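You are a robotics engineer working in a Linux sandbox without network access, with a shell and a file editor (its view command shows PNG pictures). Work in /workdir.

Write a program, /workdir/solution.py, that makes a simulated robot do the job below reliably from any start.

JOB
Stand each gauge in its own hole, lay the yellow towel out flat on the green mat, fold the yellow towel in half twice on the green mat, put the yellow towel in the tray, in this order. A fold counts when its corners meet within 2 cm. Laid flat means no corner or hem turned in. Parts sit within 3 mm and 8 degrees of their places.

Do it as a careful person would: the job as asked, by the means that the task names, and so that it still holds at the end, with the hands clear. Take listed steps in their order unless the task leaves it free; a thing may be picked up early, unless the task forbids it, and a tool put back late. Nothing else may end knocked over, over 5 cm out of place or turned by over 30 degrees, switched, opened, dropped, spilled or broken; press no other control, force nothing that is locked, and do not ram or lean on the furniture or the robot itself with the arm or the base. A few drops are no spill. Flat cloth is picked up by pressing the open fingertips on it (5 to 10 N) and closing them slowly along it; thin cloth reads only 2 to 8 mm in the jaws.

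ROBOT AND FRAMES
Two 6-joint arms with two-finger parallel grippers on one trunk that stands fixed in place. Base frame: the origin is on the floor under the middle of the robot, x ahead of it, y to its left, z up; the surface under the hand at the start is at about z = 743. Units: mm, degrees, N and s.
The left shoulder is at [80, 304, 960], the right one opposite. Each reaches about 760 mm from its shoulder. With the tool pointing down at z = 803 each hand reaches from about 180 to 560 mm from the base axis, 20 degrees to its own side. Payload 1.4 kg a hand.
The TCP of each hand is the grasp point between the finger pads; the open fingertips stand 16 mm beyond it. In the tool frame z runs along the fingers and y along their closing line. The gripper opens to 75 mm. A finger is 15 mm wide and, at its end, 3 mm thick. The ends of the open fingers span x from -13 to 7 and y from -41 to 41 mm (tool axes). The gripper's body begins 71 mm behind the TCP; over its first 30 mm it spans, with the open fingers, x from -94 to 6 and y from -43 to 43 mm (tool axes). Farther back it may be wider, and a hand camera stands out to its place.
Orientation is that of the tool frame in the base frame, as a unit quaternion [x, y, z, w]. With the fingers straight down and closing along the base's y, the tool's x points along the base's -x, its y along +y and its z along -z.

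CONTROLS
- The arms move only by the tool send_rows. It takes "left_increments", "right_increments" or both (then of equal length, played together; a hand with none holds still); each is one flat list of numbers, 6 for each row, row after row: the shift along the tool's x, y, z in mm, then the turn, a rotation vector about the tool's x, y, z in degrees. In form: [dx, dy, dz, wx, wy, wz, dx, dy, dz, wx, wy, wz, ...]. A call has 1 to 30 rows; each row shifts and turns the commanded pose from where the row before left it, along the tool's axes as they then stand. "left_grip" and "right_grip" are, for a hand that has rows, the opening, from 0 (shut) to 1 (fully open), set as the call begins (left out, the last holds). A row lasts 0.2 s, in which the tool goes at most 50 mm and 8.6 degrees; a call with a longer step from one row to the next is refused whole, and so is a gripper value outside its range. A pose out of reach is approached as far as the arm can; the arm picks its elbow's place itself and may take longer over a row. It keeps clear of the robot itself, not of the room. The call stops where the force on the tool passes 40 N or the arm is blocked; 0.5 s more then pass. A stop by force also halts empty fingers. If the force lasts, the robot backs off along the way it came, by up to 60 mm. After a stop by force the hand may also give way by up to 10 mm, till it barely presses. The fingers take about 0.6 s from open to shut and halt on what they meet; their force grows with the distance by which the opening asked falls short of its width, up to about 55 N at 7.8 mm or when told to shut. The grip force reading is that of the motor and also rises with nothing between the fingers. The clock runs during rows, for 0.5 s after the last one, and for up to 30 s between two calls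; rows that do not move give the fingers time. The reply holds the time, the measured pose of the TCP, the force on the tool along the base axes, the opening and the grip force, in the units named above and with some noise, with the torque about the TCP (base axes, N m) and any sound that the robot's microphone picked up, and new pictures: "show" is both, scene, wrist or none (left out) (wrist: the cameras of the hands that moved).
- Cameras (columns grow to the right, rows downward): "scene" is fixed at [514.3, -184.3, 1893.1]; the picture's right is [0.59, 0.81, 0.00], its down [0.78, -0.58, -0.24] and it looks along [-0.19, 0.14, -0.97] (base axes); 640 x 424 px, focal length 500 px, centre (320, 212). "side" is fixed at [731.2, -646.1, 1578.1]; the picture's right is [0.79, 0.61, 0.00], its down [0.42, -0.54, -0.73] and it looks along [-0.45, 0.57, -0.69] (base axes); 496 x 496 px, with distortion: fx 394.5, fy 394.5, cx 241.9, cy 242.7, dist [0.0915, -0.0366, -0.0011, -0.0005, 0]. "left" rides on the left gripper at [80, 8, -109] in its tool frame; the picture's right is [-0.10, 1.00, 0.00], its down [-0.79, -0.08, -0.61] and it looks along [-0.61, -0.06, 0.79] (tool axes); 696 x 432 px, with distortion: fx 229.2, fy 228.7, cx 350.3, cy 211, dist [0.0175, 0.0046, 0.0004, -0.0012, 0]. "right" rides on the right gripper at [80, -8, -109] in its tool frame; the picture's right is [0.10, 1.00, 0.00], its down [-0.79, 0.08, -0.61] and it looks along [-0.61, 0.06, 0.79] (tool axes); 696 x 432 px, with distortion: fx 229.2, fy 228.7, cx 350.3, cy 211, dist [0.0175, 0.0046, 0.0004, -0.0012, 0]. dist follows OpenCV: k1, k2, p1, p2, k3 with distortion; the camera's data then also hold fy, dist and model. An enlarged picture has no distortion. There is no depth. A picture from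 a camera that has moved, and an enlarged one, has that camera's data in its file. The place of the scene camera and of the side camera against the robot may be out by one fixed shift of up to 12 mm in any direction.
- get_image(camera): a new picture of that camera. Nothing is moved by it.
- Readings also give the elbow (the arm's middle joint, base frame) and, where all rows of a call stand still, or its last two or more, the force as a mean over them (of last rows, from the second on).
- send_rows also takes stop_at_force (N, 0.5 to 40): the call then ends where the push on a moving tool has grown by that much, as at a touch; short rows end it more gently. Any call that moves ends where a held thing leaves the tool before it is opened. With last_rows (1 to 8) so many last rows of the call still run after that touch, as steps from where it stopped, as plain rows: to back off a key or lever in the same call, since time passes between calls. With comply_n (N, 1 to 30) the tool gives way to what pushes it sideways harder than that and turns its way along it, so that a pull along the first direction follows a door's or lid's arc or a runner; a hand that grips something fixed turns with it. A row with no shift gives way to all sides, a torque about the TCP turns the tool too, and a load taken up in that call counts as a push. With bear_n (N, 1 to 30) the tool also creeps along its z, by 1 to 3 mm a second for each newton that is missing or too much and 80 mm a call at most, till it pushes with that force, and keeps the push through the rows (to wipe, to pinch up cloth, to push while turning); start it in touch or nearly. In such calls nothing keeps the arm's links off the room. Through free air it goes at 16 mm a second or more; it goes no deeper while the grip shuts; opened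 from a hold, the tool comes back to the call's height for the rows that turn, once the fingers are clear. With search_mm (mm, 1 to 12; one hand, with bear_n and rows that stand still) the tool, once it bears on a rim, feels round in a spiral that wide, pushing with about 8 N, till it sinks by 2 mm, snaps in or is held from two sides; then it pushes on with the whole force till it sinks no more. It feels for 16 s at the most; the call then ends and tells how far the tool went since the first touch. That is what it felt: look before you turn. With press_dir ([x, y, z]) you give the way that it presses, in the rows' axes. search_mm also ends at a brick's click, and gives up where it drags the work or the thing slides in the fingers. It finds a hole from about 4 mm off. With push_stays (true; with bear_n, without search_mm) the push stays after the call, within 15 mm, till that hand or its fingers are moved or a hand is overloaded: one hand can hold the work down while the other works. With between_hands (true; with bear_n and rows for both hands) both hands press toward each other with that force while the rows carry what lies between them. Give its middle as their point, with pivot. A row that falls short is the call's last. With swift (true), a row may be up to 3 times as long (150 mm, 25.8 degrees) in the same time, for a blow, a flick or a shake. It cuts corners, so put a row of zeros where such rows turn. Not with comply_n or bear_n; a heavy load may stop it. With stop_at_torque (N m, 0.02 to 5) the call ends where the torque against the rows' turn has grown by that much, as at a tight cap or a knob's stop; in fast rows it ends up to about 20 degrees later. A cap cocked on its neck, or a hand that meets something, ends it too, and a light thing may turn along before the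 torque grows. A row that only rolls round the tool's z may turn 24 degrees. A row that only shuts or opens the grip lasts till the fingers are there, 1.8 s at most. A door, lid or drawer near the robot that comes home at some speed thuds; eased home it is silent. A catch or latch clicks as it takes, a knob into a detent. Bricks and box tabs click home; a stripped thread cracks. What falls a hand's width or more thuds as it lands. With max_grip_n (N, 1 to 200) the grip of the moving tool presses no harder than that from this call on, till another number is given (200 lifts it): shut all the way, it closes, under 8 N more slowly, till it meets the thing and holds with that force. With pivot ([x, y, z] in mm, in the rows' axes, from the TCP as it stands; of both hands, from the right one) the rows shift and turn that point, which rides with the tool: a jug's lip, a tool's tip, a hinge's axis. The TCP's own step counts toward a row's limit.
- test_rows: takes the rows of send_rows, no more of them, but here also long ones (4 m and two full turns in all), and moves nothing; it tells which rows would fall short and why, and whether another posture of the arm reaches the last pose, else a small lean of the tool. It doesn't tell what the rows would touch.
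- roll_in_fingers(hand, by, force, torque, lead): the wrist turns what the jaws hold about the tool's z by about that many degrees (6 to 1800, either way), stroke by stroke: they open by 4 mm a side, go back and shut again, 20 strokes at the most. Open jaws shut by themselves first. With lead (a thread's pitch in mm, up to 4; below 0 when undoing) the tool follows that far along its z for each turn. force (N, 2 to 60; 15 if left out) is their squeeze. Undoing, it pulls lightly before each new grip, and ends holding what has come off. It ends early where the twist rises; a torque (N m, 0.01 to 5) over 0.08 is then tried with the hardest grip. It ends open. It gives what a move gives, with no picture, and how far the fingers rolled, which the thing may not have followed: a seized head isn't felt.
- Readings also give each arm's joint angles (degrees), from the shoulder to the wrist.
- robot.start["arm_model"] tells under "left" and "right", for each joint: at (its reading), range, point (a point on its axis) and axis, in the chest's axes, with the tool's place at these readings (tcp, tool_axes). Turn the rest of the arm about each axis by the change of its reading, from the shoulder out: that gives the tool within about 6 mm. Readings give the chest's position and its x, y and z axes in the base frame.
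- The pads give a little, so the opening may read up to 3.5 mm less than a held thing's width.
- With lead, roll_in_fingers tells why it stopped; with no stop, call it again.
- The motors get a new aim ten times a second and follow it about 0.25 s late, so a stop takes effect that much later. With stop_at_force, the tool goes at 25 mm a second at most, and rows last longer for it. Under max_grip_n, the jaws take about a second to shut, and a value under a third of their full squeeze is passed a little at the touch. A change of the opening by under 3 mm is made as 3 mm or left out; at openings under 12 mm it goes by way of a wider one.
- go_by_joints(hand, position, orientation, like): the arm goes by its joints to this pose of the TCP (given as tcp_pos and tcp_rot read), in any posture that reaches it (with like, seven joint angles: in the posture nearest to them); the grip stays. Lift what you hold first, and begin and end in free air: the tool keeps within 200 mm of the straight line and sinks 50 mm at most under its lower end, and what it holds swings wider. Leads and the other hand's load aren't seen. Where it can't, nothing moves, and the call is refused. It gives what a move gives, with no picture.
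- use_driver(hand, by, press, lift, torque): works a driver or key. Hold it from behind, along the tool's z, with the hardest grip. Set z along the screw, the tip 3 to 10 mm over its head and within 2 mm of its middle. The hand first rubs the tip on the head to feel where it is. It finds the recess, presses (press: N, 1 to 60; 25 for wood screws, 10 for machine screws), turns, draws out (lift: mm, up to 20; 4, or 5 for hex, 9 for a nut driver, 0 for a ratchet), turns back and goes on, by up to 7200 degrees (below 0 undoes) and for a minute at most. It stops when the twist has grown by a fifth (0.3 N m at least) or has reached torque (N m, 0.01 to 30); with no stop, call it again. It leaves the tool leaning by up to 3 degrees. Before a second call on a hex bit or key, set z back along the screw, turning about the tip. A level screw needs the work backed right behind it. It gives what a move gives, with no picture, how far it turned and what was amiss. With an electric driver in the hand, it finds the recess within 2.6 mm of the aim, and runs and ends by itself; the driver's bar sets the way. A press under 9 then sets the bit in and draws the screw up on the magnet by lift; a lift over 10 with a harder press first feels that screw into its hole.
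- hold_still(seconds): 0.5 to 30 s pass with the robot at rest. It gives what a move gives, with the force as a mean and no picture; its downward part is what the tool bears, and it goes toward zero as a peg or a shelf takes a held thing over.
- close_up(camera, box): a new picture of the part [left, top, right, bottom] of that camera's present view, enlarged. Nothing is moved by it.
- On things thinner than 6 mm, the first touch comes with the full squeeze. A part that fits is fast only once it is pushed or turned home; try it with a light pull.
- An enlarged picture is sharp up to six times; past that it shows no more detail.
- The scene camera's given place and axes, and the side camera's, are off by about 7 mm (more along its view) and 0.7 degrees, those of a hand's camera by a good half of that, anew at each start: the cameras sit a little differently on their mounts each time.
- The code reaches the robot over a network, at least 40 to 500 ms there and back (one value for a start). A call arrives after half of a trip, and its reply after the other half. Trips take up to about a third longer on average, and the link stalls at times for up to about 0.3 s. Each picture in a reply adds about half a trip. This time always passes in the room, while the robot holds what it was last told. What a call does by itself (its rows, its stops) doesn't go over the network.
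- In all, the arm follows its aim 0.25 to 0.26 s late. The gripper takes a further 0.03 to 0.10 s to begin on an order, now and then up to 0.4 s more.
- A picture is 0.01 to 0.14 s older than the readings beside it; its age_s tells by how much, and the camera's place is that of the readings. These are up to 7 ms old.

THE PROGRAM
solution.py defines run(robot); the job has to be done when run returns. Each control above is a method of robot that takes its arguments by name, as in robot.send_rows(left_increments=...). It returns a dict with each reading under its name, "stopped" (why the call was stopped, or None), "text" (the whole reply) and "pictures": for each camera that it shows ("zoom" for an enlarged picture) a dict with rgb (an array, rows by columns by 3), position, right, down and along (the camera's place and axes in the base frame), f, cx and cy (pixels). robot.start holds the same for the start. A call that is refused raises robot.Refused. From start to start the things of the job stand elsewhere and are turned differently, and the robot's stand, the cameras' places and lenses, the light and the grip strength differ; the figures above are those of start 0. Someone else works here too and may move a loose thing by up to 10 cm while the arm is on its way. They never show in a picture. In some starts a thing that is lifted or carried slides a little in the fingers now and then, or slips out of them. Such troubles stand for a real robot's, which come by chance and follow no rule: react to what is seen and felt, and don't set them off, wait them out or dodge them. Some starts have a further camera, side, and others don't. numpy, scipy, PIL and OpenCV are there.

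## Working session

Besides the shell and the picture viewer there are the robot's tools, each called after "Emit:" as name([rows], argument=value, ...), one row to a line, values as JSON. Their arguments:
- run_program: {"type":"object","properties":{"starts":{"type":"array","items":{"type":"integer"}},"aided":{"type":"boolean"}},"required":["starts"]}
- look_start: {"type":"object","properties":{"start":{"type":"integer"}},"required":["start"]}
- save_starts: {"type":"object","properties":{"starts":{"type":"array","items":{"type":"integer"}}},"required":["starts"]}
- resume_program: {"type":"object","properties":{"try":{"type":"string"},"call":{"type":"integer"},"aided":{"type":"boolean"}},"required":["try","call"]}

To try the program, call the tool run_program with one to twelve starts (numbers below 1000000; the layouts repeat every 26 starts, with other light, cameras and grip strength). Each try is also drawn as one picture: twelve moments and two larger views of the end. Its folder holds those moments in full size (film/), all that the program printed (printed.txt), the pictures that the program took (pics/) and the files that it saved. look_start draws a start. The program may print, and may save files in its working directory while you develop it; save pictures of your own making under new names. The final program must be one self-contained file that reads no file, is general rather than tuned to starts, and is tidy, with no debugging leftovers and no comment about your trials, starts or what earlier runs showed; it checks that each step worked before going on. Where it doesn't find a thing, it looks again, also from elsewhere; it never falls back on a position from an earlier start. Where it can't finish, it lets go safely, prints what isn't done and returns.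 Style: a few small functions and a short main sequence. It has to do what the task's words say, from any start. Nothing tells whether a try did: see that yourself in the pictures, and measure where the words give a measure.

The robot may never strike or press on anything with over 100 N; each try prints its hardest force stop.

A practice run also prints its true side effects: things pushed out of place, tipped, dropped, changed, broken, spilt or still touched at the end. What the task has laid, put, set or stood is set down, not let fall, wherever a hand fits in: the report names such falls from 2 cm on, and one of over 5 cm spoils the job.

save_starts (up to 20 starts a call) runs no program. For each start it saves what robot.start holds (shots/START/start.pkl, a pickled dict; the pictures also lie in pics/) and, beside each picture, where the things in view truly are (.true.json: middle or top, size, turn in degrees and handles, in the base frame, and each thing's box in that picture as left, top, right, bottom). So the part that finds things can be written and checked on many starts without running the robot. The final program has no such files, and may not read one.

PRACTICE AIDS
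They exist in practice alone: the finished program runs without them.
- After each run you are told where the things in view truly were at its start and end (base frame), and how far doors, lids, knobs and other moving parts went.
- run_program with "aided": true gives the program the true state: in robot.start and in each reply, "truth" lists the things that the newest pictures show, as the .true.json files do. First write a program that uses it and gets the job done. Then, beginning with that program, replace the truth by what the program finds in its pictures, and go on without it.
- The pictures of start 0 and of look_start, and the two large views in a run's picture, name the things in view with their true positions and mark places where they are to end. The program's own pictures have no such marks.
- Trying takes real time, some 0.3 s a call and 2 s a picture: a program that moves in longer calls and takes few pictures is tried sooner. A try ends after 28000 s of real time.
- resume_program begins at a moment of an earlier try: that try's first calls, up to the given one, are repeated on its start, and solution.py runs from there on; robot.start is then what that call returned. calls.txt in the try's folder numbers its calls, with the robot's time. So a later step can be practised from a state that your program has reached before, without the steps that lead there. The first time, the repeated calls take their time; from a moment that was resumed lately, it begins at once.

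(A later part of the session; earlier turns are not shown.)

```bash
cd /workdir; cat src/e_gauges.py
```

```text
# ---------------------------------------------------------------- finding the block and the gauges

class Bench:
    """What is known of the block and the gauges: the pose of the block's top, and of each gauge's foot."""

    def __init__(self):
        self.block, self.gauges = None, {}

    def hole(self, size, depth=0.0):
        return apply(self.block, np.r_[HOLES[size], -depth])

    def seated(self, size):
        return dist(self.gauges[size][:3, 3], self.hole(size, HOLE_DEPTH)) < 5

    def others(self, size):
        return [(other, G) for other, G in self.gauges.items() if other != size]

    def things(self, but=None):
        """What is in the hand's way."""
        things = [(flat(0, 0, 0), (2000, 2000), 0, TABLE_Z - 5), (self.block, BLOCK_HALF, 0, BLOCK_TOP), BEAM[:2] + (10, 892)]
        for size, G in self.others(but):
            for z, radius in ((0, size / 2), (STEEL_HEIGHT, size / 2), (GAUGE_HEIGHT, HANDLE_RADIUS)):
                p = apply(G, z * UP)
                things.append((flat(p[0], p[1], 0), (0, 0), radius, p[2] + radius * np.hypot(*G[2, :2])))
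        return things

    def handles(self, but=None):
        return [handle_body(G) for _, G in self.others(but)]


def upright(G):
    return G[2, 2] > 0.99


def spread(G, reach, step):
    return [shifted(G, (x, y, 0)) for x in range(-reach, reach + 1, step) for y in range(-reach, reach + 1, step)]


def at_height(view, G, z):
    """The gauge moved along the line of sight till its foot is at this height."""
    sight = apply(G, GRIP_HEIGHT * UP) - view.eye
    return shifted(G, sight * (z - G[2, 3]) / sight[2])


def ground(rig, p):
    return MAT_Z if np.abs(p[:2] - rig.mat[:2]).max() < MAT_HALF else TABLE_Z


def over_bench(rig, view, mask, z=TABLE_Z + 45):
    """The parts of a mask that lie over the table to the left of the mat's middle, each with its place."""
    for part in blobs(mask, 20):
        p = view.on_level(np.argwhere(part).mean(0)[::-1], z)[0]
        if abs(p[0] - rig.mat[0]) < MAT_HALF + 80 and 50 < p[1] - rig.mat[1] < 750:
            yield part, p


def find_block(rig, view):
    for _, p in list(over_bench(rig, view, ndimage.binary_opening(Colours(view.rgb).oak)))[:3]:
        zoom = rig.look("left", column(p, 125, BLOCK_TOP, BLOCK_TOP))
        block, share = search_block(zoom, p, 70, range(0, 360, 4), finger_bodies(rig.left))
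        KEEP('block', zoom, block); OUT('block', share, block[:3, 3], heading(block[:, 0]), TRUE_BLOCK(block))
        if share > 0.55:
            return block


def on_its_support(rig, view, G, size, bench):
    """Where on the line of sight the gauge can stand: in a hole, on the block or beside it."""
    sight = unit(apply(G, GRIP_HEIGHT * UP) - view.eye)
    for hole in sorted(HOLES, key=lambda hole: hole != size):
        foot = bench.hole(hole, HOLE_DEPTH)
        if np.linalg.norm(np.cross(foot + GRIP_HEIGHT * UP - view.eye, sight)) < (4.5 if hole == size else 2.5):
            return frame(foot)
    beside = at_height(view, G, TABLE_Z)[:3, 3]
    on_block = (np.abs(apply(inv(bench.block), beside)[:2]) < BLOCK_HALF).all()
    return frame(at_height(view, G, BLOCK_TOP if on_block else ground(rig, beside))[:3, 3])


def find_gauges(rig, view, bench):
    """Looks closely at each red thing that is not known yet, and reads its number. Gives the places of the rest."""
    red, rest = Colours(view.rgb).red & ~covered(view, bench.handles()), []
    while any(over_bench(rig, view, red)):
        part, p = next(over_bench(rig, view, red))
        zoom = rig.look("left", column(p, 30, TABLE_Z + 10, TABLE_Z + 85))
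        G, share = fit_gauge(zoom, spread(flat(p[0], p[1], 0, TABLE_Z), 24, 3), (5, 5, 6, 0.3, 0.3),
                             bench.handles() + finger_bodies(rig.left), 0.4)
        scores = read_number(zoom, G)
        size, handle = list(HOLES)[scores.argmax()], covered(view, [handle_body(G)])
        KEEP('gauge', size, zoom, G)
        OUT('gauge', size, share, scores.max(), G[:3, 3], TRUE_GAUGE(size, on_its_support(rig, zoom, G, size, bench)))
        if share > 0.4 and scores.max() > 0.76 and size not in bench.gauges and (handle & part).any():
            bench.gauges[size] = on_its_support(rig, zoom, G, size, bench)
            red &= ~ndimage.binary_dilation(handle)
        else:
            rest.append(view.on_level(np.argwhere(part).mean(0)[::-1], TABLE_Z + 15)[0])
            red &= ~part
    return rest


def gauge_along(middle, axis):
    """The pose of a gauge, from the middle of its handle and the way its top points."""
    side = unit(np.cross(axis, UP))
    return frame(middle - 44 * axis, np.c_[np.cross(side, axis), side, axis])


def middle_from(views, poses, weights):
    """The middle of a handle from several views, each of which is least sure along its line of sight."""
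    middles = [apply(G, 44 * UP) for G in poses]
    sights = [unit(middle - view.eye) for view, middle in zip(views, middles)]
    sure = [weight * (np.eye(3) - 0.93 * np.outer(sight, sight)) for weight, sight in zip(weights, sights)]
    return np.linalg.solve(sum(sure), sum(A @ middle for A, middle in zip(sure, middles)))


def find_fallen(rig, bench, p):
    """The pose of a gauge that lies or leans near p, from two close views; None if there is no such gauge."""
    arm, views, fits = rig.left, [], []
    for side in (1, -1):
        over = p[:2] + np.array([0, side * 45]) @ rot(z=-arm.bearing(p))[:2, :2]
        over = arm.base[:2] + unit(over - arm.base[:2]) * np.clip(dist(over, arm.base[:2]) - 10, 230, 520)
        rig.swing({arm: arm.upright(np.r_[over, 900], arm.bearing(p))}, grips={arm: 75})
        view = rig.look("left", column(p, 65, TABLE_Z, BLOCK_TOP + 20))
        parts = blobs(Colours(view.rgb).red & ~covered(view, bench.handles()), 200)
        if not parts:
            return None
        middle = view.on_level(np.argwhere(parts[0]).mean(0)[::-1], p[2])[0]
        guesses = [[gauge_along(middle, np.r_[toward(a + b), 0]) for b in range(0, 60, 10)] for a in range(0, 360, 60)]
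        views.append(view)
        fits.append(max((fit_gauge(view, some, (4, 4, 4, 10, 10), bench.handles()) for some in guesses), key=lambda fit: fit[1]))
    for _ in range(2):
        poses = [G for G, _ in fits]
        G = gauge_along(middle_from(views, poses, (1, 1)), unit(sum(G[:3, 2] for G in poses)))
        fits = [fit_gauge(view, [G], (2, 2, 2, 2, 2), bench.handles()) for view in views]
    for view in views: KEEP('fallen', view, G)
    OUT('fallen', np.array([f[1] for f in fits]), apply(G, 31 * UP), G[:3, 2], [(t['centre'], t['tilt'], t['yaw']) for n, t in NOW['truth'].items() if t.get('tilt', 0) > 5])
    if min(share for _, share in fits) < 0.45 or upright(G):
        return None
    return gauge_along(apply(G, 44 * UP), unit(G[:3, 2] * [1, 1, 0.3])) if abs(G[2, 2]) < 0.35 else G


def survey(rig):
    """Looks over the bench from one place after another till the block and all the gauges are found."""
    bench, arm, odd = Bench(), rig.left, []
    near, middle = rig.mat[0] - MAT_HALF, rig.mat[1] + 430
    for k, (x, y, z, yaw, tilt) in enumerate(((80, 0, 1010, 0, 0), (190, 0, 1000, 0, 20), (130, -130, 980, 35, 15),
                                              (130, 100, 980, -30, 15), (250, -20, 960, 0, 35), (50, -60, 960, 20, 0))):
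        rig.swing({arm: arm.upright((near + x, middle + y, z), yaw, tilt)}, grips={arm: 75})
        view = rig.look("left")
        KEEP('survey', view)
        if bench.block is None:
            bench.block = find_block(rig, view)
        if bench.block is not None:
            odd = find_gauges(rig, view, bench) + odd
        while k >= 2 and odd and len(bench.gauges) < len(HOLES):
            p = odd.pop()
            odd = [other for other in odd if dist(other, p) > 25]
            G = find_fallen(rig, bench, p)
            if G is not None:
                missing = [size for size in HOLES if size not in bench.gauges]
                bench.gauges[min(missing, key=lambda size: abs(TABLE_Z + size / 2 - G[2, 3]))] = G
        if len(bench.gauges) == len(HOLES):
            break
    if bench.block is None:
        raise Failed("the block was not found")
    return bench


# ---------------------------------------------------------------- planning the hand's poses

SIGHT = np.array([(80 * t, 8 * t, -109 * t, 8) for t in np.arange(0.2, 0.9, 0.1)])
TIP_CORNERS = np.array([(x, y, 16) for x in (-13, 7) for y in (-18, 18)])


def above(arm, T, z):
    """The pose over T at this height, drawn back as far as the arm's reach demands."""
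    back = -np.r_[toward(arm.bearing(T[:3, 3])), 0]
    poses = [shifted(T, (z - T[2, 3]) * UP + by * back) for by in range(0, 30, 4)]
    return max(poses, key=lambda T: min(arm.margin(T), 8))


def off_table(T):
    """The pose drawn back along the fingers till their tips are clear of the table."""
    return T @ frame(max(MAT_Z - 1 - apply(T, TIP_CORNERS)[:, 2].min(), 0) / T[2, 2] * UP)


def room(arm, T, things):
    """How easily the hand gets to this pose and up from it: 10 at best, and below 0 it doesn't."""
    spare = min(arm.margin(T, shifted(T, 35 * UP)) - 1, 10)
    if spare < 0:
        return spare - 15
    return min(spare, 2 * clearance(T, things) - 8, max(clearance(T, things[1:], SIGHT), 0) + 5)


def best_of(arm, poses, things, also=lambda T: T):
    """The easiest of these poses for the hand, with its worth."""
    worths = [min(room(arm, T, things), room(arm, also(T), things)) - np.abs(arm.joints(T)[4:]).sum() / 80 for T in poses]
    return max(worths), poses[int(np.argmax(worths))]


def grips_on(G, tilt):
    """The ways to hold a gauge by its handle at this angle to it."""
    poses = [G @ tool(GRIP_HEIGHT * UP, yaw, tilt) for yaw in range(0, 360, 10)]
    return [off_table(T) for T in poses if T[2, 2] < -0.3 and dist(off_table(T)[:3, 3], T[:3, 3]) < 13.5]


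def leaning(T, way):
    """Where the hand is while the gauge that it would seat from T leans on the hole's rim."""
    foot = T[:3, 3] - GRIP_HEIGHT * UP
    return frame(foot + HOLE_DEPTH * UP, rot(*(9 * way * T[:3, 1]))) @ frame(-foot) @ T


def plan_seating(arm, bench, size):
    """Poses of one tilt for taking a standing gauge and for seating it, and which way it is to lean at the rim.

    Gives None if the gauge had better be moved to a free place first."""
    things, options = bench.things(but=size), []
    for tilt in (0, 10, 20, 30, 35, 40, 45, 50, 55, 58):
        taking, take = best_of(arm, grips_on(bench.gauges[size], tilt), things)
        for way in (1, -1):
            seats = grips_on(frame(bench.hole(size, HOLE_DEPTH)), tilt)
            seating, seat = best_of(arm, seats, things, lambda T: leaning(T, way))
            less = abs(tilt - 30) / 12 + BACK * (way < 0)
            options.append((min(taking, seating) - less, seating - less, take, seat, way))
    best = max(options, key=lambda option: option[0])
    OUT('worth', best[0], max(option[1] for option in options), 'tilt', np.degrees(np.arccos(-best[2][2, 2])), best[4])
    return best[2:] if best[0] > min(max(option[1] for option in options) - 4, 0) else None


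def free_places(rig, bench, size):
    """For a near, a middling and a far reach, the place on the table that is clearest of everything."""
    for reach in (340, 420, 500):
        places = [np.r_[rig.left.base[:2] + reach * toward(a), 0] for a in range(-50, 41, 4)]
        places = [p for p in places if 150 < p[1] - rig.mat[1] < 520 and abs(p[1] - rig.mat[1] - MAT_HALF) > 30
                  and p[0] > rig.mat[0] - MAT_HALF + 50]
        gaps = [clearance(frame(p + 750 * UP), bench.things(but=size)[1:], np.zeros((1, 4))) for p in places]
        if places and (max(gaps) > 45 or reach == 420):
            p = places[int(np.argmax(gaps))]
            yield p + ground(rig, p) * UP


def plan_aside(rig, bench, size, held, places):
    """Where to set a held gauge down: upright if the grip allows, else lying with its top toward the robot."""
    arm, things = rig.left, bench.things(but=size)
    worth, T = best_of(arm, [flat(*p[:2], yaw, p[2]) @ inv(held) for p in places for yaw in range(0, 360, 15)], things)
    if worth > 0:
        return worth, T
    tops = [(p, arm.bearing(p) + 180 + turn) for p in places[:2] for turn in (-80, -40, 0, 40, 80)]
    lying = [flat(*p[:2], yaw, p[2] + size / 2) @ twist([0, 0, 0, 0, 90, 0]) for p, yaw in tops]
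    poses = [G @ flat(0, 0, roll) @ inv(held) for G in lying for roll in range(0, 360, 10)]
    other, U = best_of(arm, [U for U in poses if U[2, 2] < -0.5] + [T], things)
    return (worth, T) if other < worth + 3 else (min(other, 0) - 1, U)


def plan_righting(rig, bench, size):
    """The pose for taking a gauge so that it can be set down in the best way."""
    G, places, options = bench.gauges[size], list(free_places(rig, bench, size)), []
    for tilt in (0, 20, 35, 45, 52, 60, 75, 90, 110, -35, -45, -52, -60, -75, -90, -110):
        if grips_on(G, tilt):
            worth, T = best_of(rig.left, grips_on(G, tilt), bench.things(but=size))
            options.append((min(worth, plan_aside(rig, bench, size, inv(T) @ G, places)[0]) if worth > -3 else worth, T))
    OUT('righting', np.array([o[0] for o in options]))
    worth, T = max(options, key=lambda option: option[0])
    if worth < -12:
        raise Failed(f"gauge {size} is out of reach")
    return T


# ---------------------------------------------------------------- moving the gauges

def take_gauge(rig, bench, size, T):
    """Takes the gauge by its handle and lifts it."""
    arm, G, others = rig.left, bench.gauges[size], bench.handles(but=size)
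    grip, sway, arm.command = inv(G) @ T, (0.3, 0.3) if upright(G) else (2, 2), None
    rig.swing({arm: above(arm, T, max(T[2, 3] + 75, 865))}, grips={arm: 42 if upright(G) else 32})
    over = rig.look("left", column(apply(G, 40 * UP), 40, G[2, 3], apply(G, GAUGE_HEIGHT * UP)[2]))
    seen, share = fit_gauge(over, spread(G, 15, 3), (6, 6, 4, *sway), others)
    G = shifted(G, apply(seen, 44 * UP) - apply(G, 44 * UP))
    KEEP('over', size, over, seen); OUT('over', share, TRUE_GAUGE(size, G))
    if share < 0.45:
        raise Failed(f"gauge {size} is no longer where it was seen")
    for speed in (100, 40, 40, 40):
        rig.move({arm: [off_table(G @ grip)]}, speed)
        view = rig.look("left", apply(G, column((0, 0), 20, 15, 72)))
        guesses = [near for z in (-3, 0, 3) for near in spread(shifted(G, z * UP), 6, 3)]
        found, share = fit_gauge(view, guesses, (5, 5, 5, *sway), others + finger_bodies(arm))
        if share > 0.5:
            G = shifted(G, middle_from((over, view), (seen, found), (0.05, 1)) - apply(G, 44 * UP))
        KEEP('around', size, view, found); OUT(' around', share, TRUE_GAUGE(size, G), 'mono', TRUE_GAUGE(size, found)[4:-7], 'off', off_table(G @ grip)[:3, 3] - arm.at)
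        if dist(off_table(G @ grip)[:3, 3], arm.at) < 3:
            break
    held = inv(arm.pose) @ G
    held[1, 3] -= apply(held, GRIP_HEIGHT * UP)[1]
    rig.grip({arm: 0}, 1, max_grip_n=200)
    OUT(' width', arm.width)
    if not 11 < arm.width < 17:
        raise Failed(f"the fingers missed gauge {size}")
    arm.held, arm.load = held, 0.1 + size ** 2 / 720
    rig.move({arm: [above(arm, arm.pose, 885)]}, 150, rest=0)


def let_go(rig):
    """Opens the fingers and draws the hand up."""
    arm = rig.left
    rig.grip({arm: 32}, 1)
    arm.held, arm.load = None, 0.0
    rig.move({arm: [above(arm, arm.pose, max(arm.at[2] + 30, 875))]}, 150, rest=0)


def see_held(arm, view, hiding):
    """Corrects the pose of the gauge in the hand, which may have slid or turned about the pads."""
    G, hiding = arm.pose @ arm.held, hiding + finger_bodies(arm)
    found, share = fit_gauge(view, [G], (0.7, 0.7, 1.5, 0.2, 0.2), hiding)
    if share < 0.6:
        slides = [arm.pose @ twist([x, 0, z, 0, turn, 0]) @ arm.held for x in (-6, 0, 6) for z in (-6, 0, 6)
                  for turn in range(-15, 16, 5)]
        again, better = fit_gauge(view, slides, (2, 2, 2, 3, 3), hiding)
        OUT('  slid?', share, better, (inv(arm.pose) @ again - arm.held)[:3, 3], rotvec(again[:3, :3] @ G[:3, :3].T))
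        found, share = (again, better) if better > share + 0.15 else (found, share)
    if share > 0.55:
        arm.held = inv(arm.pose) @ found
    return share


def set_aside(rig, bench, size):
    arm = rig.left
    rig.move({arm: [above(arm, arm.pose, max(arm.at[2], 900))]}, 100)
    see_held(arm, rig.look("left", apply(arm.pose @ arm.held, column((0, 0), 25, 10, 72))), [])
    _, T = plan_aside(rig, bench, size, arm.held, list(free_places(rig, bench, size)))
    rig.swing({arm: above(arm, T, 900)})
    rig.move({arm: [shifted(T, 12 * UP)]}, 100)
    arm.load = -1.0
    rig.move({arm: [shifted(T, -5 * UP)]}, 15, pressing=True)
    OUT('aside', arm.at - T[:3, 3], (T @ arm.held)[:3, 2], tg(size) and (tg(size)['centre'], tg(size)['tilt']))
    let_go(rig)


def see_gauge_and_hole(rig, bench, size, search=False):
    """Places the block and the gauge in the hand from one picture. Tells whether the block was made out."""
    arm = rig.left
    view = rig.look("left", np.vstack([column(bench.hole(size), 55, BLOCK_TOP, BLOCK_TOP),
                                       apply(arm.pose @ arm.held, circle(12, 70))]))
    was = arm.held; gshare = see_held(arm, view, [])
    hiding = finger_bodies(arm) + [steel_body(G, other) for other, G in bench.others(size) + [(size, arm.pose @ arm.held)]
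                                   if abs(G[2, 3] - BLOCK_TOP + HOLE_DEPTH) > 6 or other == size]
    block, share = (search_block(view, bench.block[:2, 3], 14, [heading(bench.block[:, 0])], hiding) if search
                    else fit_block(view, bench.block, hiding))
    KEEP('both', size, view, block, arm.pose @ arm.held); OUT('  both', share, gshare, TRUE_BOTH(size, block, arm.pose @ arm.held, rig.left), 'moved', (inv(was) @ arm.held)[:3, 3])
    if share > 0.5:
        for other, G in bench.others(size):
            if bench.seated(other):
                bench.gauges[other] = block @ inv(bench.block) @ G
        bench.block = block
    return share > 0.5


def seat_gauge(rig, bench, size, yaw, way):
    """Sets the gauge's leading edge into its hole, feels it forward and stands it up. Tells whether it went in."""
    arm, ahead, weight = rig.left, way * np.r_[toward(yaw), 0], rig.left.load
    lean = 0.6 * np.degrees(np.arccos(size / (size + 1)))
    start, end = (-6 * ahead, 4 * ahead) if way > 0 else (-2 * ahead, 11 * ahead)

    def hand(offset, lean):
        axis = unit(bench.block[:3, 2] + np.tan(np.radians(lean)) * ahead)
        side = unit(np.cross(axis, ahead))
        G = frame(bench.hole(size) + offset, np.c_[np.cross(side, axis), side, axis])
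        return G @ flat(0, 0, 90 * way - heading(arm.held[1])) @ inv(arm.held)

    rig.move({arm: [hand(20 * UP - 12 * way * ahead, lean)]}, 100)
    see_gauge_and_hole(rig, bench, size)
    for k in range(4):
        T, foot = hand(start, lean), arm.held[:3, 3]
        hover = shifted(T, 4 * UP - 6 * unit(apply(T, foot) - apply(T, arm.mount[:3, 3])))
        off = apply(hover, foot) - apply(arm.pose, foot)
        if k and abs(off @ np.cross(UP, ahead)) < 1.5 and np.linalg.norm(off) < 4.5:
            break
        rig.move({arm: [hover]}, 40)
        see_gauge_and_hole(rig, bench, size)
    rig.move({arm: [hand(start, lean), hand(start - 5 * UP, lean)]}, 15, pressing=True, rest=0)
    rig.move({arm: [hand(end - 10 * UP, lean)]}, 5, wiggle=1.0, pressing=True, rest=0)
    arm.load = -1.5
    rig.move({arm: [hand(end / 3 - 14 * UP, lean / 3), hand(-22 * UP, 0)]}, 15, wiggle=1.0, pressing=True)
    arm.load = weight
    seen = see_gauge_and_hole(rig, bench, size)
    depth = (bench.hole(size) - apply(arm.pose, arm.held[:3, 3]))[2]
    OUT('RESULT', size, 'depth', depth, 'true', TRUE_DEPTH(size), 'looks', k)
    return depth > (11 if seen else 15)


def move_gauge(rig, bench, size, plan):
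    """Brings one gauge into its hole."""
    arm = rig.left
    OUT('GAUGE', size)
    take, seat, way = plan
    take_gauge(rig, bench, size, take)
    for _ in range(3):
        rig.swing({arm: above(arm, seat, 876)})
        if not see_gauge_and_hole(rig, bench, size, search=True):
            raise Failed("the block is no longer where it was seen")
        if seat_gauge(rig, bench, size, heading(seat[:, 1]) - 90, way):
            bench.gauges[size] = frame(bench.hole(size, HOLE_DEPTH))
            return let_go(rig)
        rig.move({arm: [above(arm, arm.pose, arm.at[2] + 25)]}, 50, rest=0)
    raise Failed(f"gauge {size} would not go into its hole")


def draw_block_nearer(rig, bench):
    """While the farthest hole is beyond easy reach, hooks the shut fingers into the middle hole and pulls a little."""
    arm, first = rig.left, bench.block[:3, 3]
    for _ in range(3):
        far = max((bench.hole(size, HOLE_DEPTH) for size in HOLES), key=lambda p: dist(p[:2], arm.base[:2]))
        left = 40 - dist(first, bench.block[:3, 3])
        if left < 6 or arm.margin(leaning(tool(far + GRIP_HEIGHT * UP, arm.bearing(far), 58), 1)) > 6:
            break
        back = -np.r_[toward(arm.bearing(far)), 0]
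        T = arm.upright(bench.hole(36, -2) + 8 * back, arm.bearing(far), 35)
        rig.swing({arm: above(arm, T, 860)}, grips={arm: 0})
        rig.move({arm: [shifted(T, 20 * UP)]}, 100)
        arm.load = -4.0
        rig.move({arm: [T, shifted(T, (left + 4) * back)]}, 30, pressing=True)
        arm.load = 0.0
        rig.move({arm: [shifted(T, left * back + z * UP) for z in (25, 90)]}, 60, rest=0)
        bench = survey(rig)
        OUT('DRAWN', first - bench.block[:3, 3])
    return bench


def stand_gauges(rig):
    """Stands each gauge in its hole, the farthest hole first, and looks the bench over again after any trouble."""
    arm, bench = rig.left, draw_block_nearer(rig, survey(rig))
    for _ in range(ROUNDS):
        loose = [size for size in bench.gauges if not bench.seated(size)]
        askew = [size for size in loose if not upright(bench.gauges[size]) or bench.gauges[size][2, 3] > TABLE_Z + 6]
        OUT('SURVEY', sorted(bench.gauges), 'loose', loose, 'askew', askew)
        if not loose and len(bench.gauges) == len(HOLES):
            return
        try:
            for size in askew[:1] or sorted(loose, key=lambda size: -dist(bench.hole(size)[:2], arm.base[:2])):
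                plan = None if askew else plan_seating(arm, bench, size)
                if plan is None:
                    take_gauge(rig, bench, size, plan_righting(rig, bench, size))
                    set_aside(rig, bench, size)
                    break
                move_gauge(rig, bench, size, plan)
        except Failed as trouble:
            DEBUG('TROUBLE', str(trouble)[:70]); OUT('TROUBLE', str(trouble)[:70], arm.width, tg(size) and (tg(size)['centre'], tg(size)['tilt']))
            KEEP('trouble', size, rig.look('left'))
            if arm.held is not None and arm.width > 9:
                set_aside(rig, bench, size)
            else:
                let_go(rig)
        bench = survey(rig)
    raise Failed("not all the gauges stand in their holes")
```

```bash
cd /workdir; cat src/b_calib.py src/c_plan.py src/d_see.py
```

```text
# ---------------------------------------------------------------- calibration

FINGERTIPS = np.array([[5.0, 39.8, 15.3], [5.0, -39.8, 15.3]])
USUAL_ERRORS = np.array([0.5, 0.5, 0.5, 2.5, 2, 2, 15, 15, 15, 3, 3, 4, 0.25, 0.25, 0.25])
STATIONS = ((400, 210, 960, -35, 15), (520, 160, 910, -35, 35), (440, 240, 930, -95, 5), (340, 170, 950, -75, 0),
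            (300, 230, 980, 10, 0))


def mat_border(view):
    """Rays to the points where the mat's green meets the bare table."""
    c = Colours(view.rgb)
    parts = blobs(c.green, 400)
    if not parts:
        return np.zeros((0, 3))
    green = np.any(parts, axis=0)
    smooth = cv2.GaussianBlur(green.astype(np.float32), (0, 0), 2.5)
    points = np.argwhere(green & ~ndimage.binary_erosion(green))[::3, ::-1].astype(float)
    normals = -unit(np.stack([sample(g, points) for g in np.gradient(smooth)[::-1]], -1))
    points, _ = find_edges(c.greenness, points, normals, 2)
    beyond = points + 5 * normals
    bare = (sample(c.light, beyond) > 0.9 * sample(c.light, points - 5 * normals)) & (sample(c.warmth, beyond) < 0.04)
    return view.rays(points[bare & view.shows(beyond, 3)])


def border_errors(rays, camera, mat):
    """By what angle, in thousandths, each ray passes the edge of the mat nearest to it."""
    T = inv(flat(*mat)) @ camera
    eye, rays = T[:3, 3], rays @ T[:3, :3].T
    hits = eye + rays * ((MAT_Z - eye[2]) / np.minimum(rays[:, 2], -1e-3))[:, None]
    out = np.eye(3)[np.abs(hits[:, :2]).argmax(1)] * np.sign(hits)
    edge = out * MAT_HALF + np.where(out @ eye > MAT_HALF, TABLE_Z, MAT_Z)[:, None] * UP
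    return 1000 * (unit(np.cross(edge - eye, np.cross(UP, out))) * rays).sum(1)


def robust_fit(errors, x, scales):
    for scale in scales:
        x = least_squares(errors, x, loss="cauchy", f_scale=scale, max_nfev=15).x
    return x


def rough_mat(view):
    parts = blobs(Colours(view.rgb).green, 300)
    if not parts:
        raise Failed("the green mat is not in view")
    points = np.vstack([view.on_level(outline(part), MAT_Z)[:, :2] for part in parts])
    points = points[dist(points, np.median(points, axis=0)) < 3 * MAT_HALF]
    (x, y), _, angle = cv2.minAreaRect(points.astype(np.float32))
    return np.array([x, y, (angle + 45) % 90 - 45])


def cameras_over_mat(views, mat):
    """From the mat's edges, for each view of one camera: its pose in the mat's frame, and the weights of its parts."""
    def errors_of(view):
        rays = mat_border(view)
        return lambda x: np.r_[border_errors(rays, view.read @ twist(x), mat), x[:3] / 30, x[3:] / 6]

    fits = [errors_of(view) for view in views]
    usual = np.median([robust_fit(errors, np.zeros(6), (100, 30)) for errors in fits], axis=0)
    for view, errors in zip(views, fits):
        fit = least_squares(errors, robust_fit(errors, usual, (25, 8)), loss="cauchy", f_scale=1.5)
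        spread = 2 * np.linalg.inv(fit.jac.T @ fit.jac) + np.diag([1, 1, 1, 0.04, 0.04, 0.04])
        sound = len(fit.fun) > 60 and np.mean(np.abs(fit.fun) < 3) > 0.8 and dist(fit.x[:3], usual[:3]) < 25
        yield inv(flat(*mat)) @ view.read @ twist(fit.x), np.linalg.cholesky(np.linalg.inv(spread)).T * sound


def fingertip_pixels(views, mount):
    """The ends of the open fingers: they alone stay dark in all the pictures of a hand's camera."""
    light = np.max([Colours(view.rgb, 0.5).light for view in views], axis=0)
    tips = []
    for u, v in views[0].pixels(FINGERTIPS, mount).astype(int):
        patch = cv2.resize(light[v - 24:v + 30, u - 22:u + 22], None, fx=4, fy=4, interpolation=cv2.INTER_CUBIC)
        dark = patch < (np.percentile(patch, 5) + np.percentile(patch[:100], 12)) / 2
        points = np.argwhere(blobs(dark, 1)[0])[:, ::-1]
        top = points[:, 1].min()
        tips.append((np.array([points[points[:, 1] < top + 8, 0].mean(), top]) - 1.5) / 4 + [u - 22, v - 24])
    return np.array(tips)


def fit_arms(arms, views, mat):
    """The errors of both arms and the place of the mat that best explain what the hand cameras saw."""
    seen = {arm: [(view.q, *found) for view, found in zip(views[arm], cameras_over_mat(views[arm], mat))]
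            for arm in arms}
    tips = {arm: fingertip_pixels(views[arm], arm.mount) for arm in arms}

    def arm_errors(arm, x, mat):
        each = []
        for q, pose, weights in seen[arm]:
            off = inv(flat(*mat) @ pose) @ arm.true_camera(q, x)
            each.append(weights @ np.r_[off[:3, 3], rotvec(off[:3, :3])])
        fingers = views[arm][0].pixels(FINGERTIPS, arm.mount @ twist(x[9:])) - tips[arm]
        ahead = tool(np.r_[arm.base[:2] + [330, 0], 850])
        drift = arm.true_pose(arm.solve(ahead), x)[:3, 3] - ahead[:3, 3]
        return np.r_[np.concatenate(each), fingers.ravel() / 0.4, drift / 5, x / USUAL_ERRORS]

    def errors(x):
        return np.concatenate([arm_errors(arm, x[15 * k:15 * k + 15], x[30:]) for k, arm in enumerate(arms)])

    x = robust_fit(errors, np.r_[np.zeros(30), mat], (50, 10, 2))
    DEBUG('calib', x[30:], np.sqrt(np.mean(errors(x) ** 2)), *[sum(w.any() for _, _, w in seen[a]) for a in arms])
    if min(sum(weights.any() for _, _, weights in seen[arm]) for arm in arms) < 3:
        raise Failed("the hand cameras can't make out the edges of the mat")
    return x[:30].reshape(2, 15), x[30:]


def calibrate(rig):
    """Finds the mat, and from views of its edges how the arms and cameras truly stand."""
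    mat = rough_mat(rig.plain["scene"])
    views = {arm: [] for arm in rig.arms}
    for x, y, z, yaw, tilt in STATIONS:
        rig.swing({arm: tool((x, mat[1] + arm.side * y, z), arm.side * yaw, tilt) for arm in rig.arms},
                  rest=4, grips=dict.fromkeys(rig.arms, 75))
        for arm in rig.arms:
            views[arm].append(rig.look(arm.name))
    (rig.left.errors, rig.right.errors), rig.mat = fit_arms(rig.arms, views, mat)
    rig.swing({arm: parked(arm) for arm in rig.arms})
    for camera in rig.fixed:
        view = rig.look(camera)
        rays = mat_border(view)

        def errors(x):
            return np.r_[border_errors(rays, view.read @ twist(x), rig.mat), x[:3] / 8, x[3:] / 0.6]

        x = robust_fit(errors, np.zeros(6), (40, 10, 2))
        rig.fixed[camera] = view.read @ twist(x)
        if np.median(np.abs(errors(x))) > 0.5: DEBUG(camera, x, np.median(np.abs(errors(x))), len(rays))


def parked(arm):
    """A pose that leaves the table free to be seen."""
    return tool((170, arm.side * 540, 1000), arm.side * 65, 5)


# ---------------------------------------------------------------- the block and the gauges

HOLES = {40: (-48, 25), 36: (2, 25), 32: (50, 25), 28: (-58, -24), 24: (-17, -24), 20: (22, -24), 16: (59, -24)}
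BLOCK_HALF, BLOCK_TOP, HOLE_DEPTH = np.array([80.0, 53.0]), 770.0, 18.0
GAUGE_HEIGHT, STEEL_HEIGHT, HANDLE_RADIUS, GRIP_HEIGHT = 62.0, 23.0, 7.5, 52.0


def circle(radius, z, centre=(0, 0)):
    return np.c_[centre + radius * toward(np.arange(0, 360, 12)).T, np.full(30, z)]


def column(p, radius, low, high):
    return np.vstack([circle(radius, z, p[:2]) for z in (low, high)])


def rectangle(half, z):
    return np.c_[np.multiply(half, [(-1, -1), (-1, 1), (1, 1), (1, -1)]), np.full(4, z)]


def edge_points(loop, step):
    """Points along a closed loop, each with the loop's direction there."""
    edges = [(a, b, 1 + int(dist(a, b) / step)) for a, b in zip(loop, np.roll(loop, -1, axis=0))]
    return np.array([np.r_[a + (b - a) * (k + 0.5) / n, unit(b - a)] for a, b, n in edges for k in range(n)])


BLOCK = np.vstack([rectangle(BLOCK_HALF, 0), rectangle(BLOCK_HALF, TABLE_Z - BLOCK_TOP)])
HANDLE = np.vstack([circle(7.37, 28.1), circle(7.37, 61), circle(6.4, 61.9)])
NECK = column((0, 0), 4.9, STEEL_HEIGHT, 30)


def silhouette(view, T, points):
    """The corners of a convex body's outline in this view, in order."""
    return points[cv2.convexHull(view.pixels(apply(T, points)).astype(np.float32), returnPoints=False).ravel()]


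def covered(view, bodies):
    """The mask of where these convex bodies appear."""
    mask = np.zeros(view.rgb.shape[:2], np.uint8)
    for points in bodies:
        if (apply(inv(view.pose), points)[:, 2] > 5).all():
            cv2.fillConvexPoly(mask, np.int32(view.pixels(silhouette(view, frame(), points))), 1)
    return mask > 0


def finger_bodies(arm):
    corners = [(x, arm.width / 2 + y, z) for y in (-1, 5) for x, z in ((-14, 18), (9, 18))]
    corners += [(x, arm.width / 2 + y, -71) for y in (-1, 32) for x in (-60, 10)]
    return [apply(arm.pose, np.multiply(corners, (1, side, 1))) for side in (1, -1)]


def handle_body(G):
    return apply(G, column((0, 0), HANDLE_RADIUS + 2.5, STEEL_HEIGHT - 3, GAUGE_HEIGHT + 3))


def steel_body(G, size):
    return apply(G, column((0, 0), size / 2 + 2.5, 0 if G[2, 3] > BLOCK_TOP - 9 else 15, STEEL_HEIGHT + 2))


def block_edges(view, T):
    """The outline of the block, and the rims of its holes or of the gauges that stand in them."""
    edges = [edge_points(silhouette(view, T, BLOCK), 4)]
    for size, at in HOLES.items():
        handle = view.pixels(apply(T, column(at, 4, 16, 34)))
        filled = np.mean(sample(view.rgb[..., 0], handle) > 2.0 * sample(view.rgb[..., 1], handle)) > 0.7
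        edges.append(edge_points(circle(size / 2, 5, at) if filled else circle(size / 2 + 0.55, 0, at), 3))
    return np.vstack(edges)


def handle_edges(view, T):
    """The outline of a gauge's red handle and neck, as seen in this view."""
    loops = [silhouette(view, T, part) for part in (HANDLE, NECK)]
    edges = []
    for loop, other in zip(loops, loops[::-1]):
        own, other = edge_points(loop, 1.5), view.pixels(apply(T, other)).astype(np.float32)
        edges += [edge for edge, pixel in zip(own, view.pixels(apply(T, own[:, :3])))
                  if cv2.pointPolygonTest(other, tuple(pixel), False) < 0]
    return np.array(edges)


def fit_edges(view, field, T, edges_of, freedom, reaches, within, pivot=np.zeros(3)):
    """Moves a model till its edges lie where the field falls. Gives its pose and the share of edges within so many mm.

    The freedom is how far it may shift, how far it may turn about the pivot, and how far the edges may be blurred."""
    def pose(x):
        return T @ frame(pivot) @ twist(x) @ frame(-pivot)

    def gaps(x):
        return ((view.pixels(apply(pose(x), edges[good, :3])) - found[good]) * normals[good]).sum(1) / scale - x[6]

    def errors(x):
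        off = gaps(x) / max(0.15 * reach, 0.3 / scale)
        return np.r_[np.sign(off) * np.sqrt(np.log1p(off ** 2) / 2), x / freedom]

    x, scale = np.zeros(7), view.f / dist(view.eye, apply(T, pivot))
    for reach in reaches:
        edges = edges_of(view, pose(x))
        pixels = view.pixels(apply(pose(x), edges[:, :3]))
        normals = unit(view.pixels(apply(pose(x), edges[:, :3] + 0.1 * edges[:, 3:])) - pixels)[:, ::-1] * [1, -1]
        found, fall = find_edges(field, pixels, normals, max(reach * scale, 1.5))
        shown = view.shows(pixels, 3) & np.isfinite(fall)
        good = shown & (fall > 0.07)
        x = least_squares(errors, x, max_nfev=12, x_scale=freedom).x
    return pose(x), np.sum(np.abs(gaps(x)) < max(within, 0.6 / scale)) / max(shown.sum(), 0.25 * len(edges))


def oak_field(view, around, hiding=()):
    """About 1 on the block's top, less in its holes and beside it, and unknown behind what hides it."""
    r, g, b = cv2.GaussianBlur(view.rgb.astype(np.float32), (0, 0), 0.8).transpose(2, 0, 1)
    field = np.clip(np.minimum(r - b, 3 * (g - b)), 0, None) * (g - b < 0.25 * (r + g + b))
    colours = Colours(view.rgb)
    near = view.from_above(field * colours.oak, around, 130, BLOCK_TOP, 3)
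    hidden = covered(view, hiding) | ndimage.binary_dilation(ndimage.binary_fill_holes(colours.red), iterations=2)
    return np.where(hidden, np.nan, field / (np.percentile(near[near > 5], 75) if (near > 5).any() else 255))


def fit_block(view, T, hiding=()):
    field = oak_field(view, T[:2, 3], hiding)
    return fit_edges(view, field, T, block_edges, (5, 5, 1, 0.4, 0.4, 1, 0.05), (8, 5, 3, 1.5, 1), 1)


def search_block(view, around, reach, yaws, hiding=()):
    """Tries the pattern of the block's top at every place within reach, then fits the best."""
    field = oak_field(view, around, hiding)
    top = view.from_above(np.nan_to_num(np.clip(field, 0.45, 1.1) - 0.7).astype(np.float32), around, reach + 110, BLOCK_TOP, 2)
    grid = np.dstack(np.meshgrid(*[np.arange(-110, 110, 2)] * 2))
    pattern = (np.abs(grid) < BLOCK_HALF).all(-1).astype(np.float32)
    for size, at in HOLES.items():
        pattern[dist(grid, at) < size / 2] = -0.5
    pattern -= cv2.GaussianBlur(pattern, (0, 0), 3.5)
    options = []
    for yaw in yaws:
        turned = cv2.warpAffine(pattern, cv2.getRotationMatrix2D((55, 55), -float(yaw), 1), (110, 110))
        _, score, _, at = cv2.minMaxLoc(cv2.matchTemplate(top, turned, cv2.TM_CCORR))
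        options.append((score, *(around[:2] + np.multiply(at, 2) - reach), yaw))
    best = flat(*max(options)[1:], BLOCK_TOP)
    return fit_edges(view, field, best, block_edges, (5, 5, 0.4, 0.2, 0.2, 3, 0.05), (8, 5, 3, 1.5, 1), 1)


def red_field(view, hiding=()):
    r, g, b = cv2.GaussianBlur(view.rgb.astype(np.float32), (0, 0), 0.6).transpose(2, 0, 1)
    return np.where(covered(view, hiding), np.nan, np.clip((r - 1.35 * g) / (r + g + b + 30) / 0.2, 0, 1))


def fit_gauge(view, guesses, freedom, hiding=(), blur=0.03):
    """Fits the red handle, from the guess that suits the picture best."""
    def redness(T, points):
        return np.nan_to_num(sample(field, view.pixels(apply(T, points))), nan=0.4).mean()

    field = red_field(view, hiding)
    inside = np.vstack([circle(5, z)[::5] for z in (31, 40, 50, 59)])
    around = np.vstack([circle(5, 67)[::5], circle(14, 34)[::3], circle(14, 56)[::3], circle(3, 17)[::5]])
    T = max(guesses, key=lambda T: 2 * redness(T, inside) - redness(T, around))
    fits = [fit_edges(view, field, T @ frame(slid * UP), handle_edges, np.r_[freedom, 0.01, blur], (4, 2, 1, 0.7),
                      0.25, GRIP_HEIGHT * UP) for slid in (0, 5, -5)]
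    return max(fits, key=lambda fit: fit[1])


# The strokes of the digits: points on a grid that is 6 wide and 9 high.
DIGITS = {"0": "30 11 03 06 18 39 58 66 63 51 30", "1": "02 30 39 09 69", "2": "02 11 30 51 62 54 17 09 69",
          "3": "02 11 30 51 62 53 34 55 67 58 39 18 07", "4": "59 50 40 06 07 67",
          "6": "51 30 11 03 06 18 39 58 66 54 34 05", "8": "34 13 02 11 30 51 62 53 15 07 18 39 58 67 55 34"}


def label(size):
    """The number on a gauge's top, five pixels to the millimetre."""
    image = np.zeros((350, 480), np.float32)
    for left, digit in zip((74, 278), str(size)):
        points = np.array([[int(c) for c in point] for point in DIGITS[digit].split()])
        cv2.polylines(image, [np.int32(points * (21.5, 23) + (left, 72))], False, 1, 44)
    return cv2.GaussianBlur(cv2.resize(image, (48, 35), interpolation=cv2.INTER_AREA), (0, 0), 0.9)


def read_number(view, G):
    """How well each size matches the number on this gauge."""
    grid = np.dstack(np.meshgrid(np.arange(-7, 7, 0.2), np.arange(6, -6, -0.2), GAUGE_HEIGHT))
    green, labels = view.rgb[..., 1].astype(np.float32), [label(size) for size in HOLES]
    tops = [sample(green, view.pixels(apply(G @ flat(0, 0, yaw), grid))) for yaw in range(0, 360, 6)]
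    return np.array([max(cv2.matchTemplate(top, label, cv2.TM_CCOEFF_NORMED).max() for top in tops) for label in labels])
```

```bash
cd /workdir; cat src/dev.py src/y0.py src/z3.py build.sh res.sh lib.py; cat src/x4.py src/x5.py
```

```text
import pickle, time
np.set_printoptions(precision=1, suppress=True, linewidth=200)
LOG = []
NOW = {}
def DEBUG(*a):
    print('[%s]' % NOW.get('t'), *[round(float(x), 2) if isinstance(x, (float, np.floating)) else x for x in a], flush=True)
class Spy:
    def __init__(s, robot):
        s.r = robot; s.start = robot.start; s.Refused = robot.Refused; s.n = 0; s.t0 = time.time()
        NOW['truth'] = {t['name']: t for t in robot.start.get('truth') or []}
    def __getattr__(s, name):
        def f(**k):
            r = getattr(s.r, name)(**k); s.n += 1
            if 'time' in r: NOW['reply'] = r
            NOW['t'] = '%d %.0fs' % (s.n, NOW.get('reply', {}).get('time', 0))
            NOW['truth'].update({t['name']: t for t in r.get('truth') or []})
            if r.get('stopped'): DEBUG('STOPPED', r['stopped'])
            for key in r:
                if 'sound' in key or 'heard' in key: DEBUG('NOTE', key, r[key])
            return r
        return f
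def KEEP(tag, *things):
    LOG.append((tag, NOW.get('t'), things, dict(NOW.get('truth', {}))))
def DUMP():
    def plain(o):
        if isinstance(o, View):
            d = dict(o.__dict__); d['rgb'] = cv2.imencode('.jpg', o.rgb, [cv2.IMWRITE_JPEG_QUALITY, 97, cv2.IMWRITE_JPEG_SAMPLING_FACTOR, cv2.IMWRITE_JPEG_SAMPLING_FACTOR_444])[1]; d['_view'] = 1; return d
        if isinstance(o, (tuple, list)): return [plain(x) for x in o]
        return o
    pickle.dump(plain(LOG), open('log.pkl', 'wb')); pickle.dump(MOVES, open('moves.pkl', 'wb'))
def LOAD(run):
    def back(o):
        if isinstance(o, dict) and '_view' in o:
            v = View.__new__(View); v.__dict__.update(o); v.rgb = cv2.imdecode(o['rgb'], 1); return v
        if isinstance(o, list): return [back(x) for x in o]
        return o
    return back(pickle.load(open(run + '/log.pkl', 'rb')))
def run(robot):
    spy = Spy(robot)
    try: main(spy)
    finally:
        DUMP(); print('real', round(time.time() - spy.t0), 'cpu', round(time.process_time()))
def START():
    import os, re
    return int(re.search(r'start(\d+)', os.getcwd()).group(1))
def RIG(robot):
    """a calibrated rig, from the saved state when resuming"""
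    import os
    f = '/workdir/state/%d.pkl' % START()
    if robot.start['time'] > 0.5 and os.path.exists(f):
        rig = pickle.load(open(f, 'rb'))
        R = Rig.__new__(Rig); R.robot = robot
        def view(d): v = View.__new__(View); v.__dict__.update(d); return v
        def arm(d): a = Arm.__new__(Arm); a.__dict__.update(d); a.read(robot.start); a.command = d['command'] if np.abs(d['q'] - a.q).max() < 0.3 else a.q; return a
        R.__dict__.update(rig['rest']); R.plain = {k: view(d) for k, d in rig['plain'].items()}
        R.left, R.right = R.arms = [arm(d) for d in rig['arms']]
        return R
    if robot.start['time'] > 0.5:
        now = robot.start; robot.start = pickle.load(open('/workdir/shots/%d/start.pkl' % START(), 'rb'))
        R = Rig(robot); [a.read(now) for a in R.arms]
    else: R = Rig(robot)
    calibrate(R); SAVE(R)
    return R
def SAVE(R):
    rest = {k: v for k, v in R.__dict__.items() if k not in ('robot', 'left', 'right', 'arms', 'plain')}
    pickle.dump(dict(rest=rest, plain={k: v.__dict__ for k, v in R.plain.items()}, arms=[a.__dict__ for a in R.arms]), open('/workdir/state/%d.pkl' % START(), 'wb'))
MOVES = []
def DEBUG_MOVE(arm, path, rest, pressing):
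    if rest and not pressing: MOVES.append((arm.name, np.array(path), arm.q, arm.usual.copy(), (arm.forward(arm.q) - arm.forward(path[-1]))[:3, 3], arm.command, arm.run.copy()))


NAMES = dict(zip('sixteen twenty twenty-four twenty-eight thirty-two thirty-six forty'.split(), range(16, 41, 4)))
def tg(size): return ([t for n, t in NOW['truth'].items() if 'gauge' in n and NAMES[n.split()[0]] == size] + [None])[0]
def truth_block():
    b = NOW['truth']['oak block']
    return flat(*b['centre'][:2], b['yaw'], 770)
def OUT(*a):
    print('[%s]' % NOW.get('t'), *[round(float(x), 2) if isinstance(x, (float, np.floating)) else x for x in a], file=open('out.txt', 'a'))
def tfoot(s):
    t = tg(s); return np.r_[t['centre'][:2], t['centre'][2] - 31]
def TRUE_BLOCK(B):
    if 'oak block' not in NOW['truth']: return ''
    T = truth_block(); return 'err %s %.1f' % (B[:3, 3] - T[:3, 3], wrap(heading(B[:, 0]) - heading(T[:, 0])))
def TRUE_GAUGE(size, G):
    if not tg(size): return ''
    return 'err %s tilt %s' % (apply(G, 31 * UP) - tg(size)['centre'], tg(size)['tilt'])
def TRUE_BOTH(size, B, G, arm):
    ax = rot(z=90 - heading(arm.pose[:, 1])); s = 'foot %s lean %s' % (ax @ (G[:3, 3] - apply(B, np.r_[HOLES[size], 0])), np.degrees(ax @ G[:3, 2])[:2])
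    if not tg(size): return s
    tr = np.array(tg(size)['centre']) - apply(truth_block(), np.r_[HOLES[size], 0]) - G[:3, 2] * 31
    return s + ' true %s tilt %s' % (ax @ tr, tg(size)['tilt'])
def TRUE_DEPTH(size):
    return 801 - tg(size)['centre'][2] if tg(size) else ''
BACK = 3; ROUNDS = 7


def main(robot):
    rig = RIG(robot)
    try: stand_gauges(rig); DEBUG('DONE')
    except Failed as e: DEBUG('FAILED', e)
#!/bin/bash
cd /workdir/src; cat "$@" > ../solution.py; python3 -m py_compile ../solution.py
#!/bin/bash
for r in runs/$1_*; do echo -n "${r#*_}: "; grep -E "worth|RESULT|TROUBLE|aside|slid|DRAWN" $r/out.txt | awk '/worth/{t=$7" "$8} /RESULT/{printf "%s(%s):%.0f/%.0f l%s  ", $4,t,$6,$8,$10} /TROUBLE/{printf "TROUBLE@%s ", $1} /aside/{printf "aside "} /slid/{printf "slid? "} /DRAWN/{printf "drawn "}'; echo; done
import sys, glob, pickle, json
def use(*files):
    g = sys.modules['__main__'].__dict__
    for f in files: exec(compile(open('/workdir/src/' + f).read(), f, 'exec'), g)


TIP = np.array([3.0, 0.0, 16.0])


def tip_pose(p, yaw, tilt):
    return tool(p, yaw, tilt) @ frame(-TIP)


def towel(rig):
    rig.look('scene')
    t = NOW['truth']['yellow towel']
    DEBUG('towel', np.array(t['own_corners']).astype(int).tolist(), t['lies_open'])
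    return np.array(t['own_corners']), t


def best_pose(arm, p, yaws, tilts=(0, 5, 10, 15, 20, 25, 30, 35, 40, 50, 60, 70, 80)):
    for tilt in tilts:
        c = [(-abs(wrap(y - arm.bearing(p))), y) for y in yaws if arm.margin(tip_pose(p, y, tilt), tip_pose(p + UP * 60, y, tilt)) > 8]
        if c: return tip_pose(p, max(c)[1], tilt)
    raise Failed('reach')


def pinch(rig, poses, opening=36, depth=12):
    rig.swing({a: shifted(T, UP * 90) for a, T in poses.items()}, grips=dict.fromkeys(poses, opening))
    rig.move({a: [shifted(T, UP * 40)] for a, T in poses.items()}, 100)
    rig.move({a: [shifted(T, UP * 12)] for a, T in poses.items()}, 60)
    rig.move({a: [shifted(T, UP * -depth)] for a, T in poses.items()}, 40, pressing=True)
    for a in poses:
        DEBUG('pressed', apply(a.pose, TIP) - apply(poses[a], TIP), rotvec(poses[a][:3, :3].T @ a.pose[:3, :3]), NOW['reply'][a.name + '_wrist_force'])
    r = rig.grip(dict.fromkeys(poses, 0), 10, max_grip_n=45)
    for a in poses:
        DEBUG('shut', apply(a.pose, TIP) - apply(poses[a], TIP), r[a.name + '_wrist_force'], a.width, r[a.name + '_grasp_force'])
        rig.look(a.name)
    rig.move({a: [shifted(a.pose, UP * 40)] for a in poses}, 80)
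    DEBUG('up', [(apply(a.pose, TIP), a.width) for a in poses])


def hold(arm, p):
    p = np.array(p, float)
    return best_pose(arm, p, [arm.bearing(p)], range(10, 100, 5))


def lay(rig, ends, lift, x0):
    """ends: {arm: final tip point}"""
    rig.move({a: [hold(a, (x0, p[1], lift))] for a, p in ends.items()}, 150, rest=6)
    towel(rig)
    route = {a: [hold(a, (x0 + (p[0] - x0) * t, p[1], lift + (p[2] - lift) * min(1, t * 1.15))) for t in np.linspace(0.1, 1, 10)] for a, p in ends.items()}
    rig.move(route, 120)
    rig.settle({a: r[-1] for a, r in route.items()})
    rig.grip(dict.fromkeys(ends, 40))
    rig.move({a: [shifted(a.pose, UP * 80)] for a in ends}, 100)
    rig.swing({a: parked(a) for a in ends})


def edge_pose(arm, corner, inward, inset=16, spread=(0, 20, -20, 40, -40)):
    best = None
    for da in spread:
        a = inward + da
        try: T = best_pose(arm, np.r_[corner[:2] + inset * toward(inward), 744], [a + 90, a - 90], (0, 5, 10, 15, 20, 25, 30, 35, 40))
        except Failed: continue
        cost = np.degrees(np.arccos(-T[2, 2])) + abs(da) * 0.4
        if best is None or cost < best[0]: best = cost, T, da
    DEBUG('pose', best[0], best[2])
    return best[1]


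def main(robot):
    rig = RIG(robot); L, R = rig.arms
    mx, my, _ = rig.mat; near = mx - 260; cy = np.clip(0, my - 30, my + 30)
    C, t = towel(rig)
    ctr = np.array(t['centre'])
    pinch(rig, {R: edge_pose(R, C[3], heading(ctr - C[3]))}, 44)
    if R.width < 1: return
    rig.move({R: [hold(R, (near + 150, cy - 50, 950)), hold(R, (near + 150, my + 200, 1210))]}, 150, rest=4)
    rig.move({R: [hold(R, (near + 150 - 40 * t, my + 200 - 430 * t, 1210 - 330 * t)) for t in np.linspace(0.1, 1, 10)]}, 150, rest=4)
    C, t = towel(rig)
    rig.swing({L: tool((near + 60, my + 200, 930), -80, 0)}); rig.look('left')
    pinch(rig, {L: edge_pose(L, C[0], heading(unit(C[3] - C[0]) + unit(C[1] - C[0])))}, 44)
    if L.width < 1: return
    for half in (140, 160, 170, 180, 190):
        rig.move({a: [hold(a, (near + 260, cy + a.side * half, 1030))] for a in rig.arms}, 150, rest=3)
        DEBUG(half, dist(apply(L.pose, TIP), apply(R.pose, TIP)), [NOW['reply'][a.name + '_wrist_force'] for a in rig.arms], L.width, R.width)
    lay(rig, {L: (near + 50, cy + 175, 752), R: (near + 50, cy - 175, 752)}, 1020, near + 330)
    C, t = towel(rig)
    DEBUG([int(dist(C[i], C[j])) for i, j in ((0, 1), (1, 2), (2, 3), (3, 0), (0, 2), (1, 3))])
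```

```bash
cd /workdir; sed -i 's/for turn in (-80, -40, 0, 40, 80)\]/for turn in (-55, -30, 0, 30, 55)]/' src/e_gauges.py; ./build.sh a_core.py b_calib.py c_plan.py d_see.py e_gauges.py dev.py y0.py z3.py
```

```text
(no output)
```

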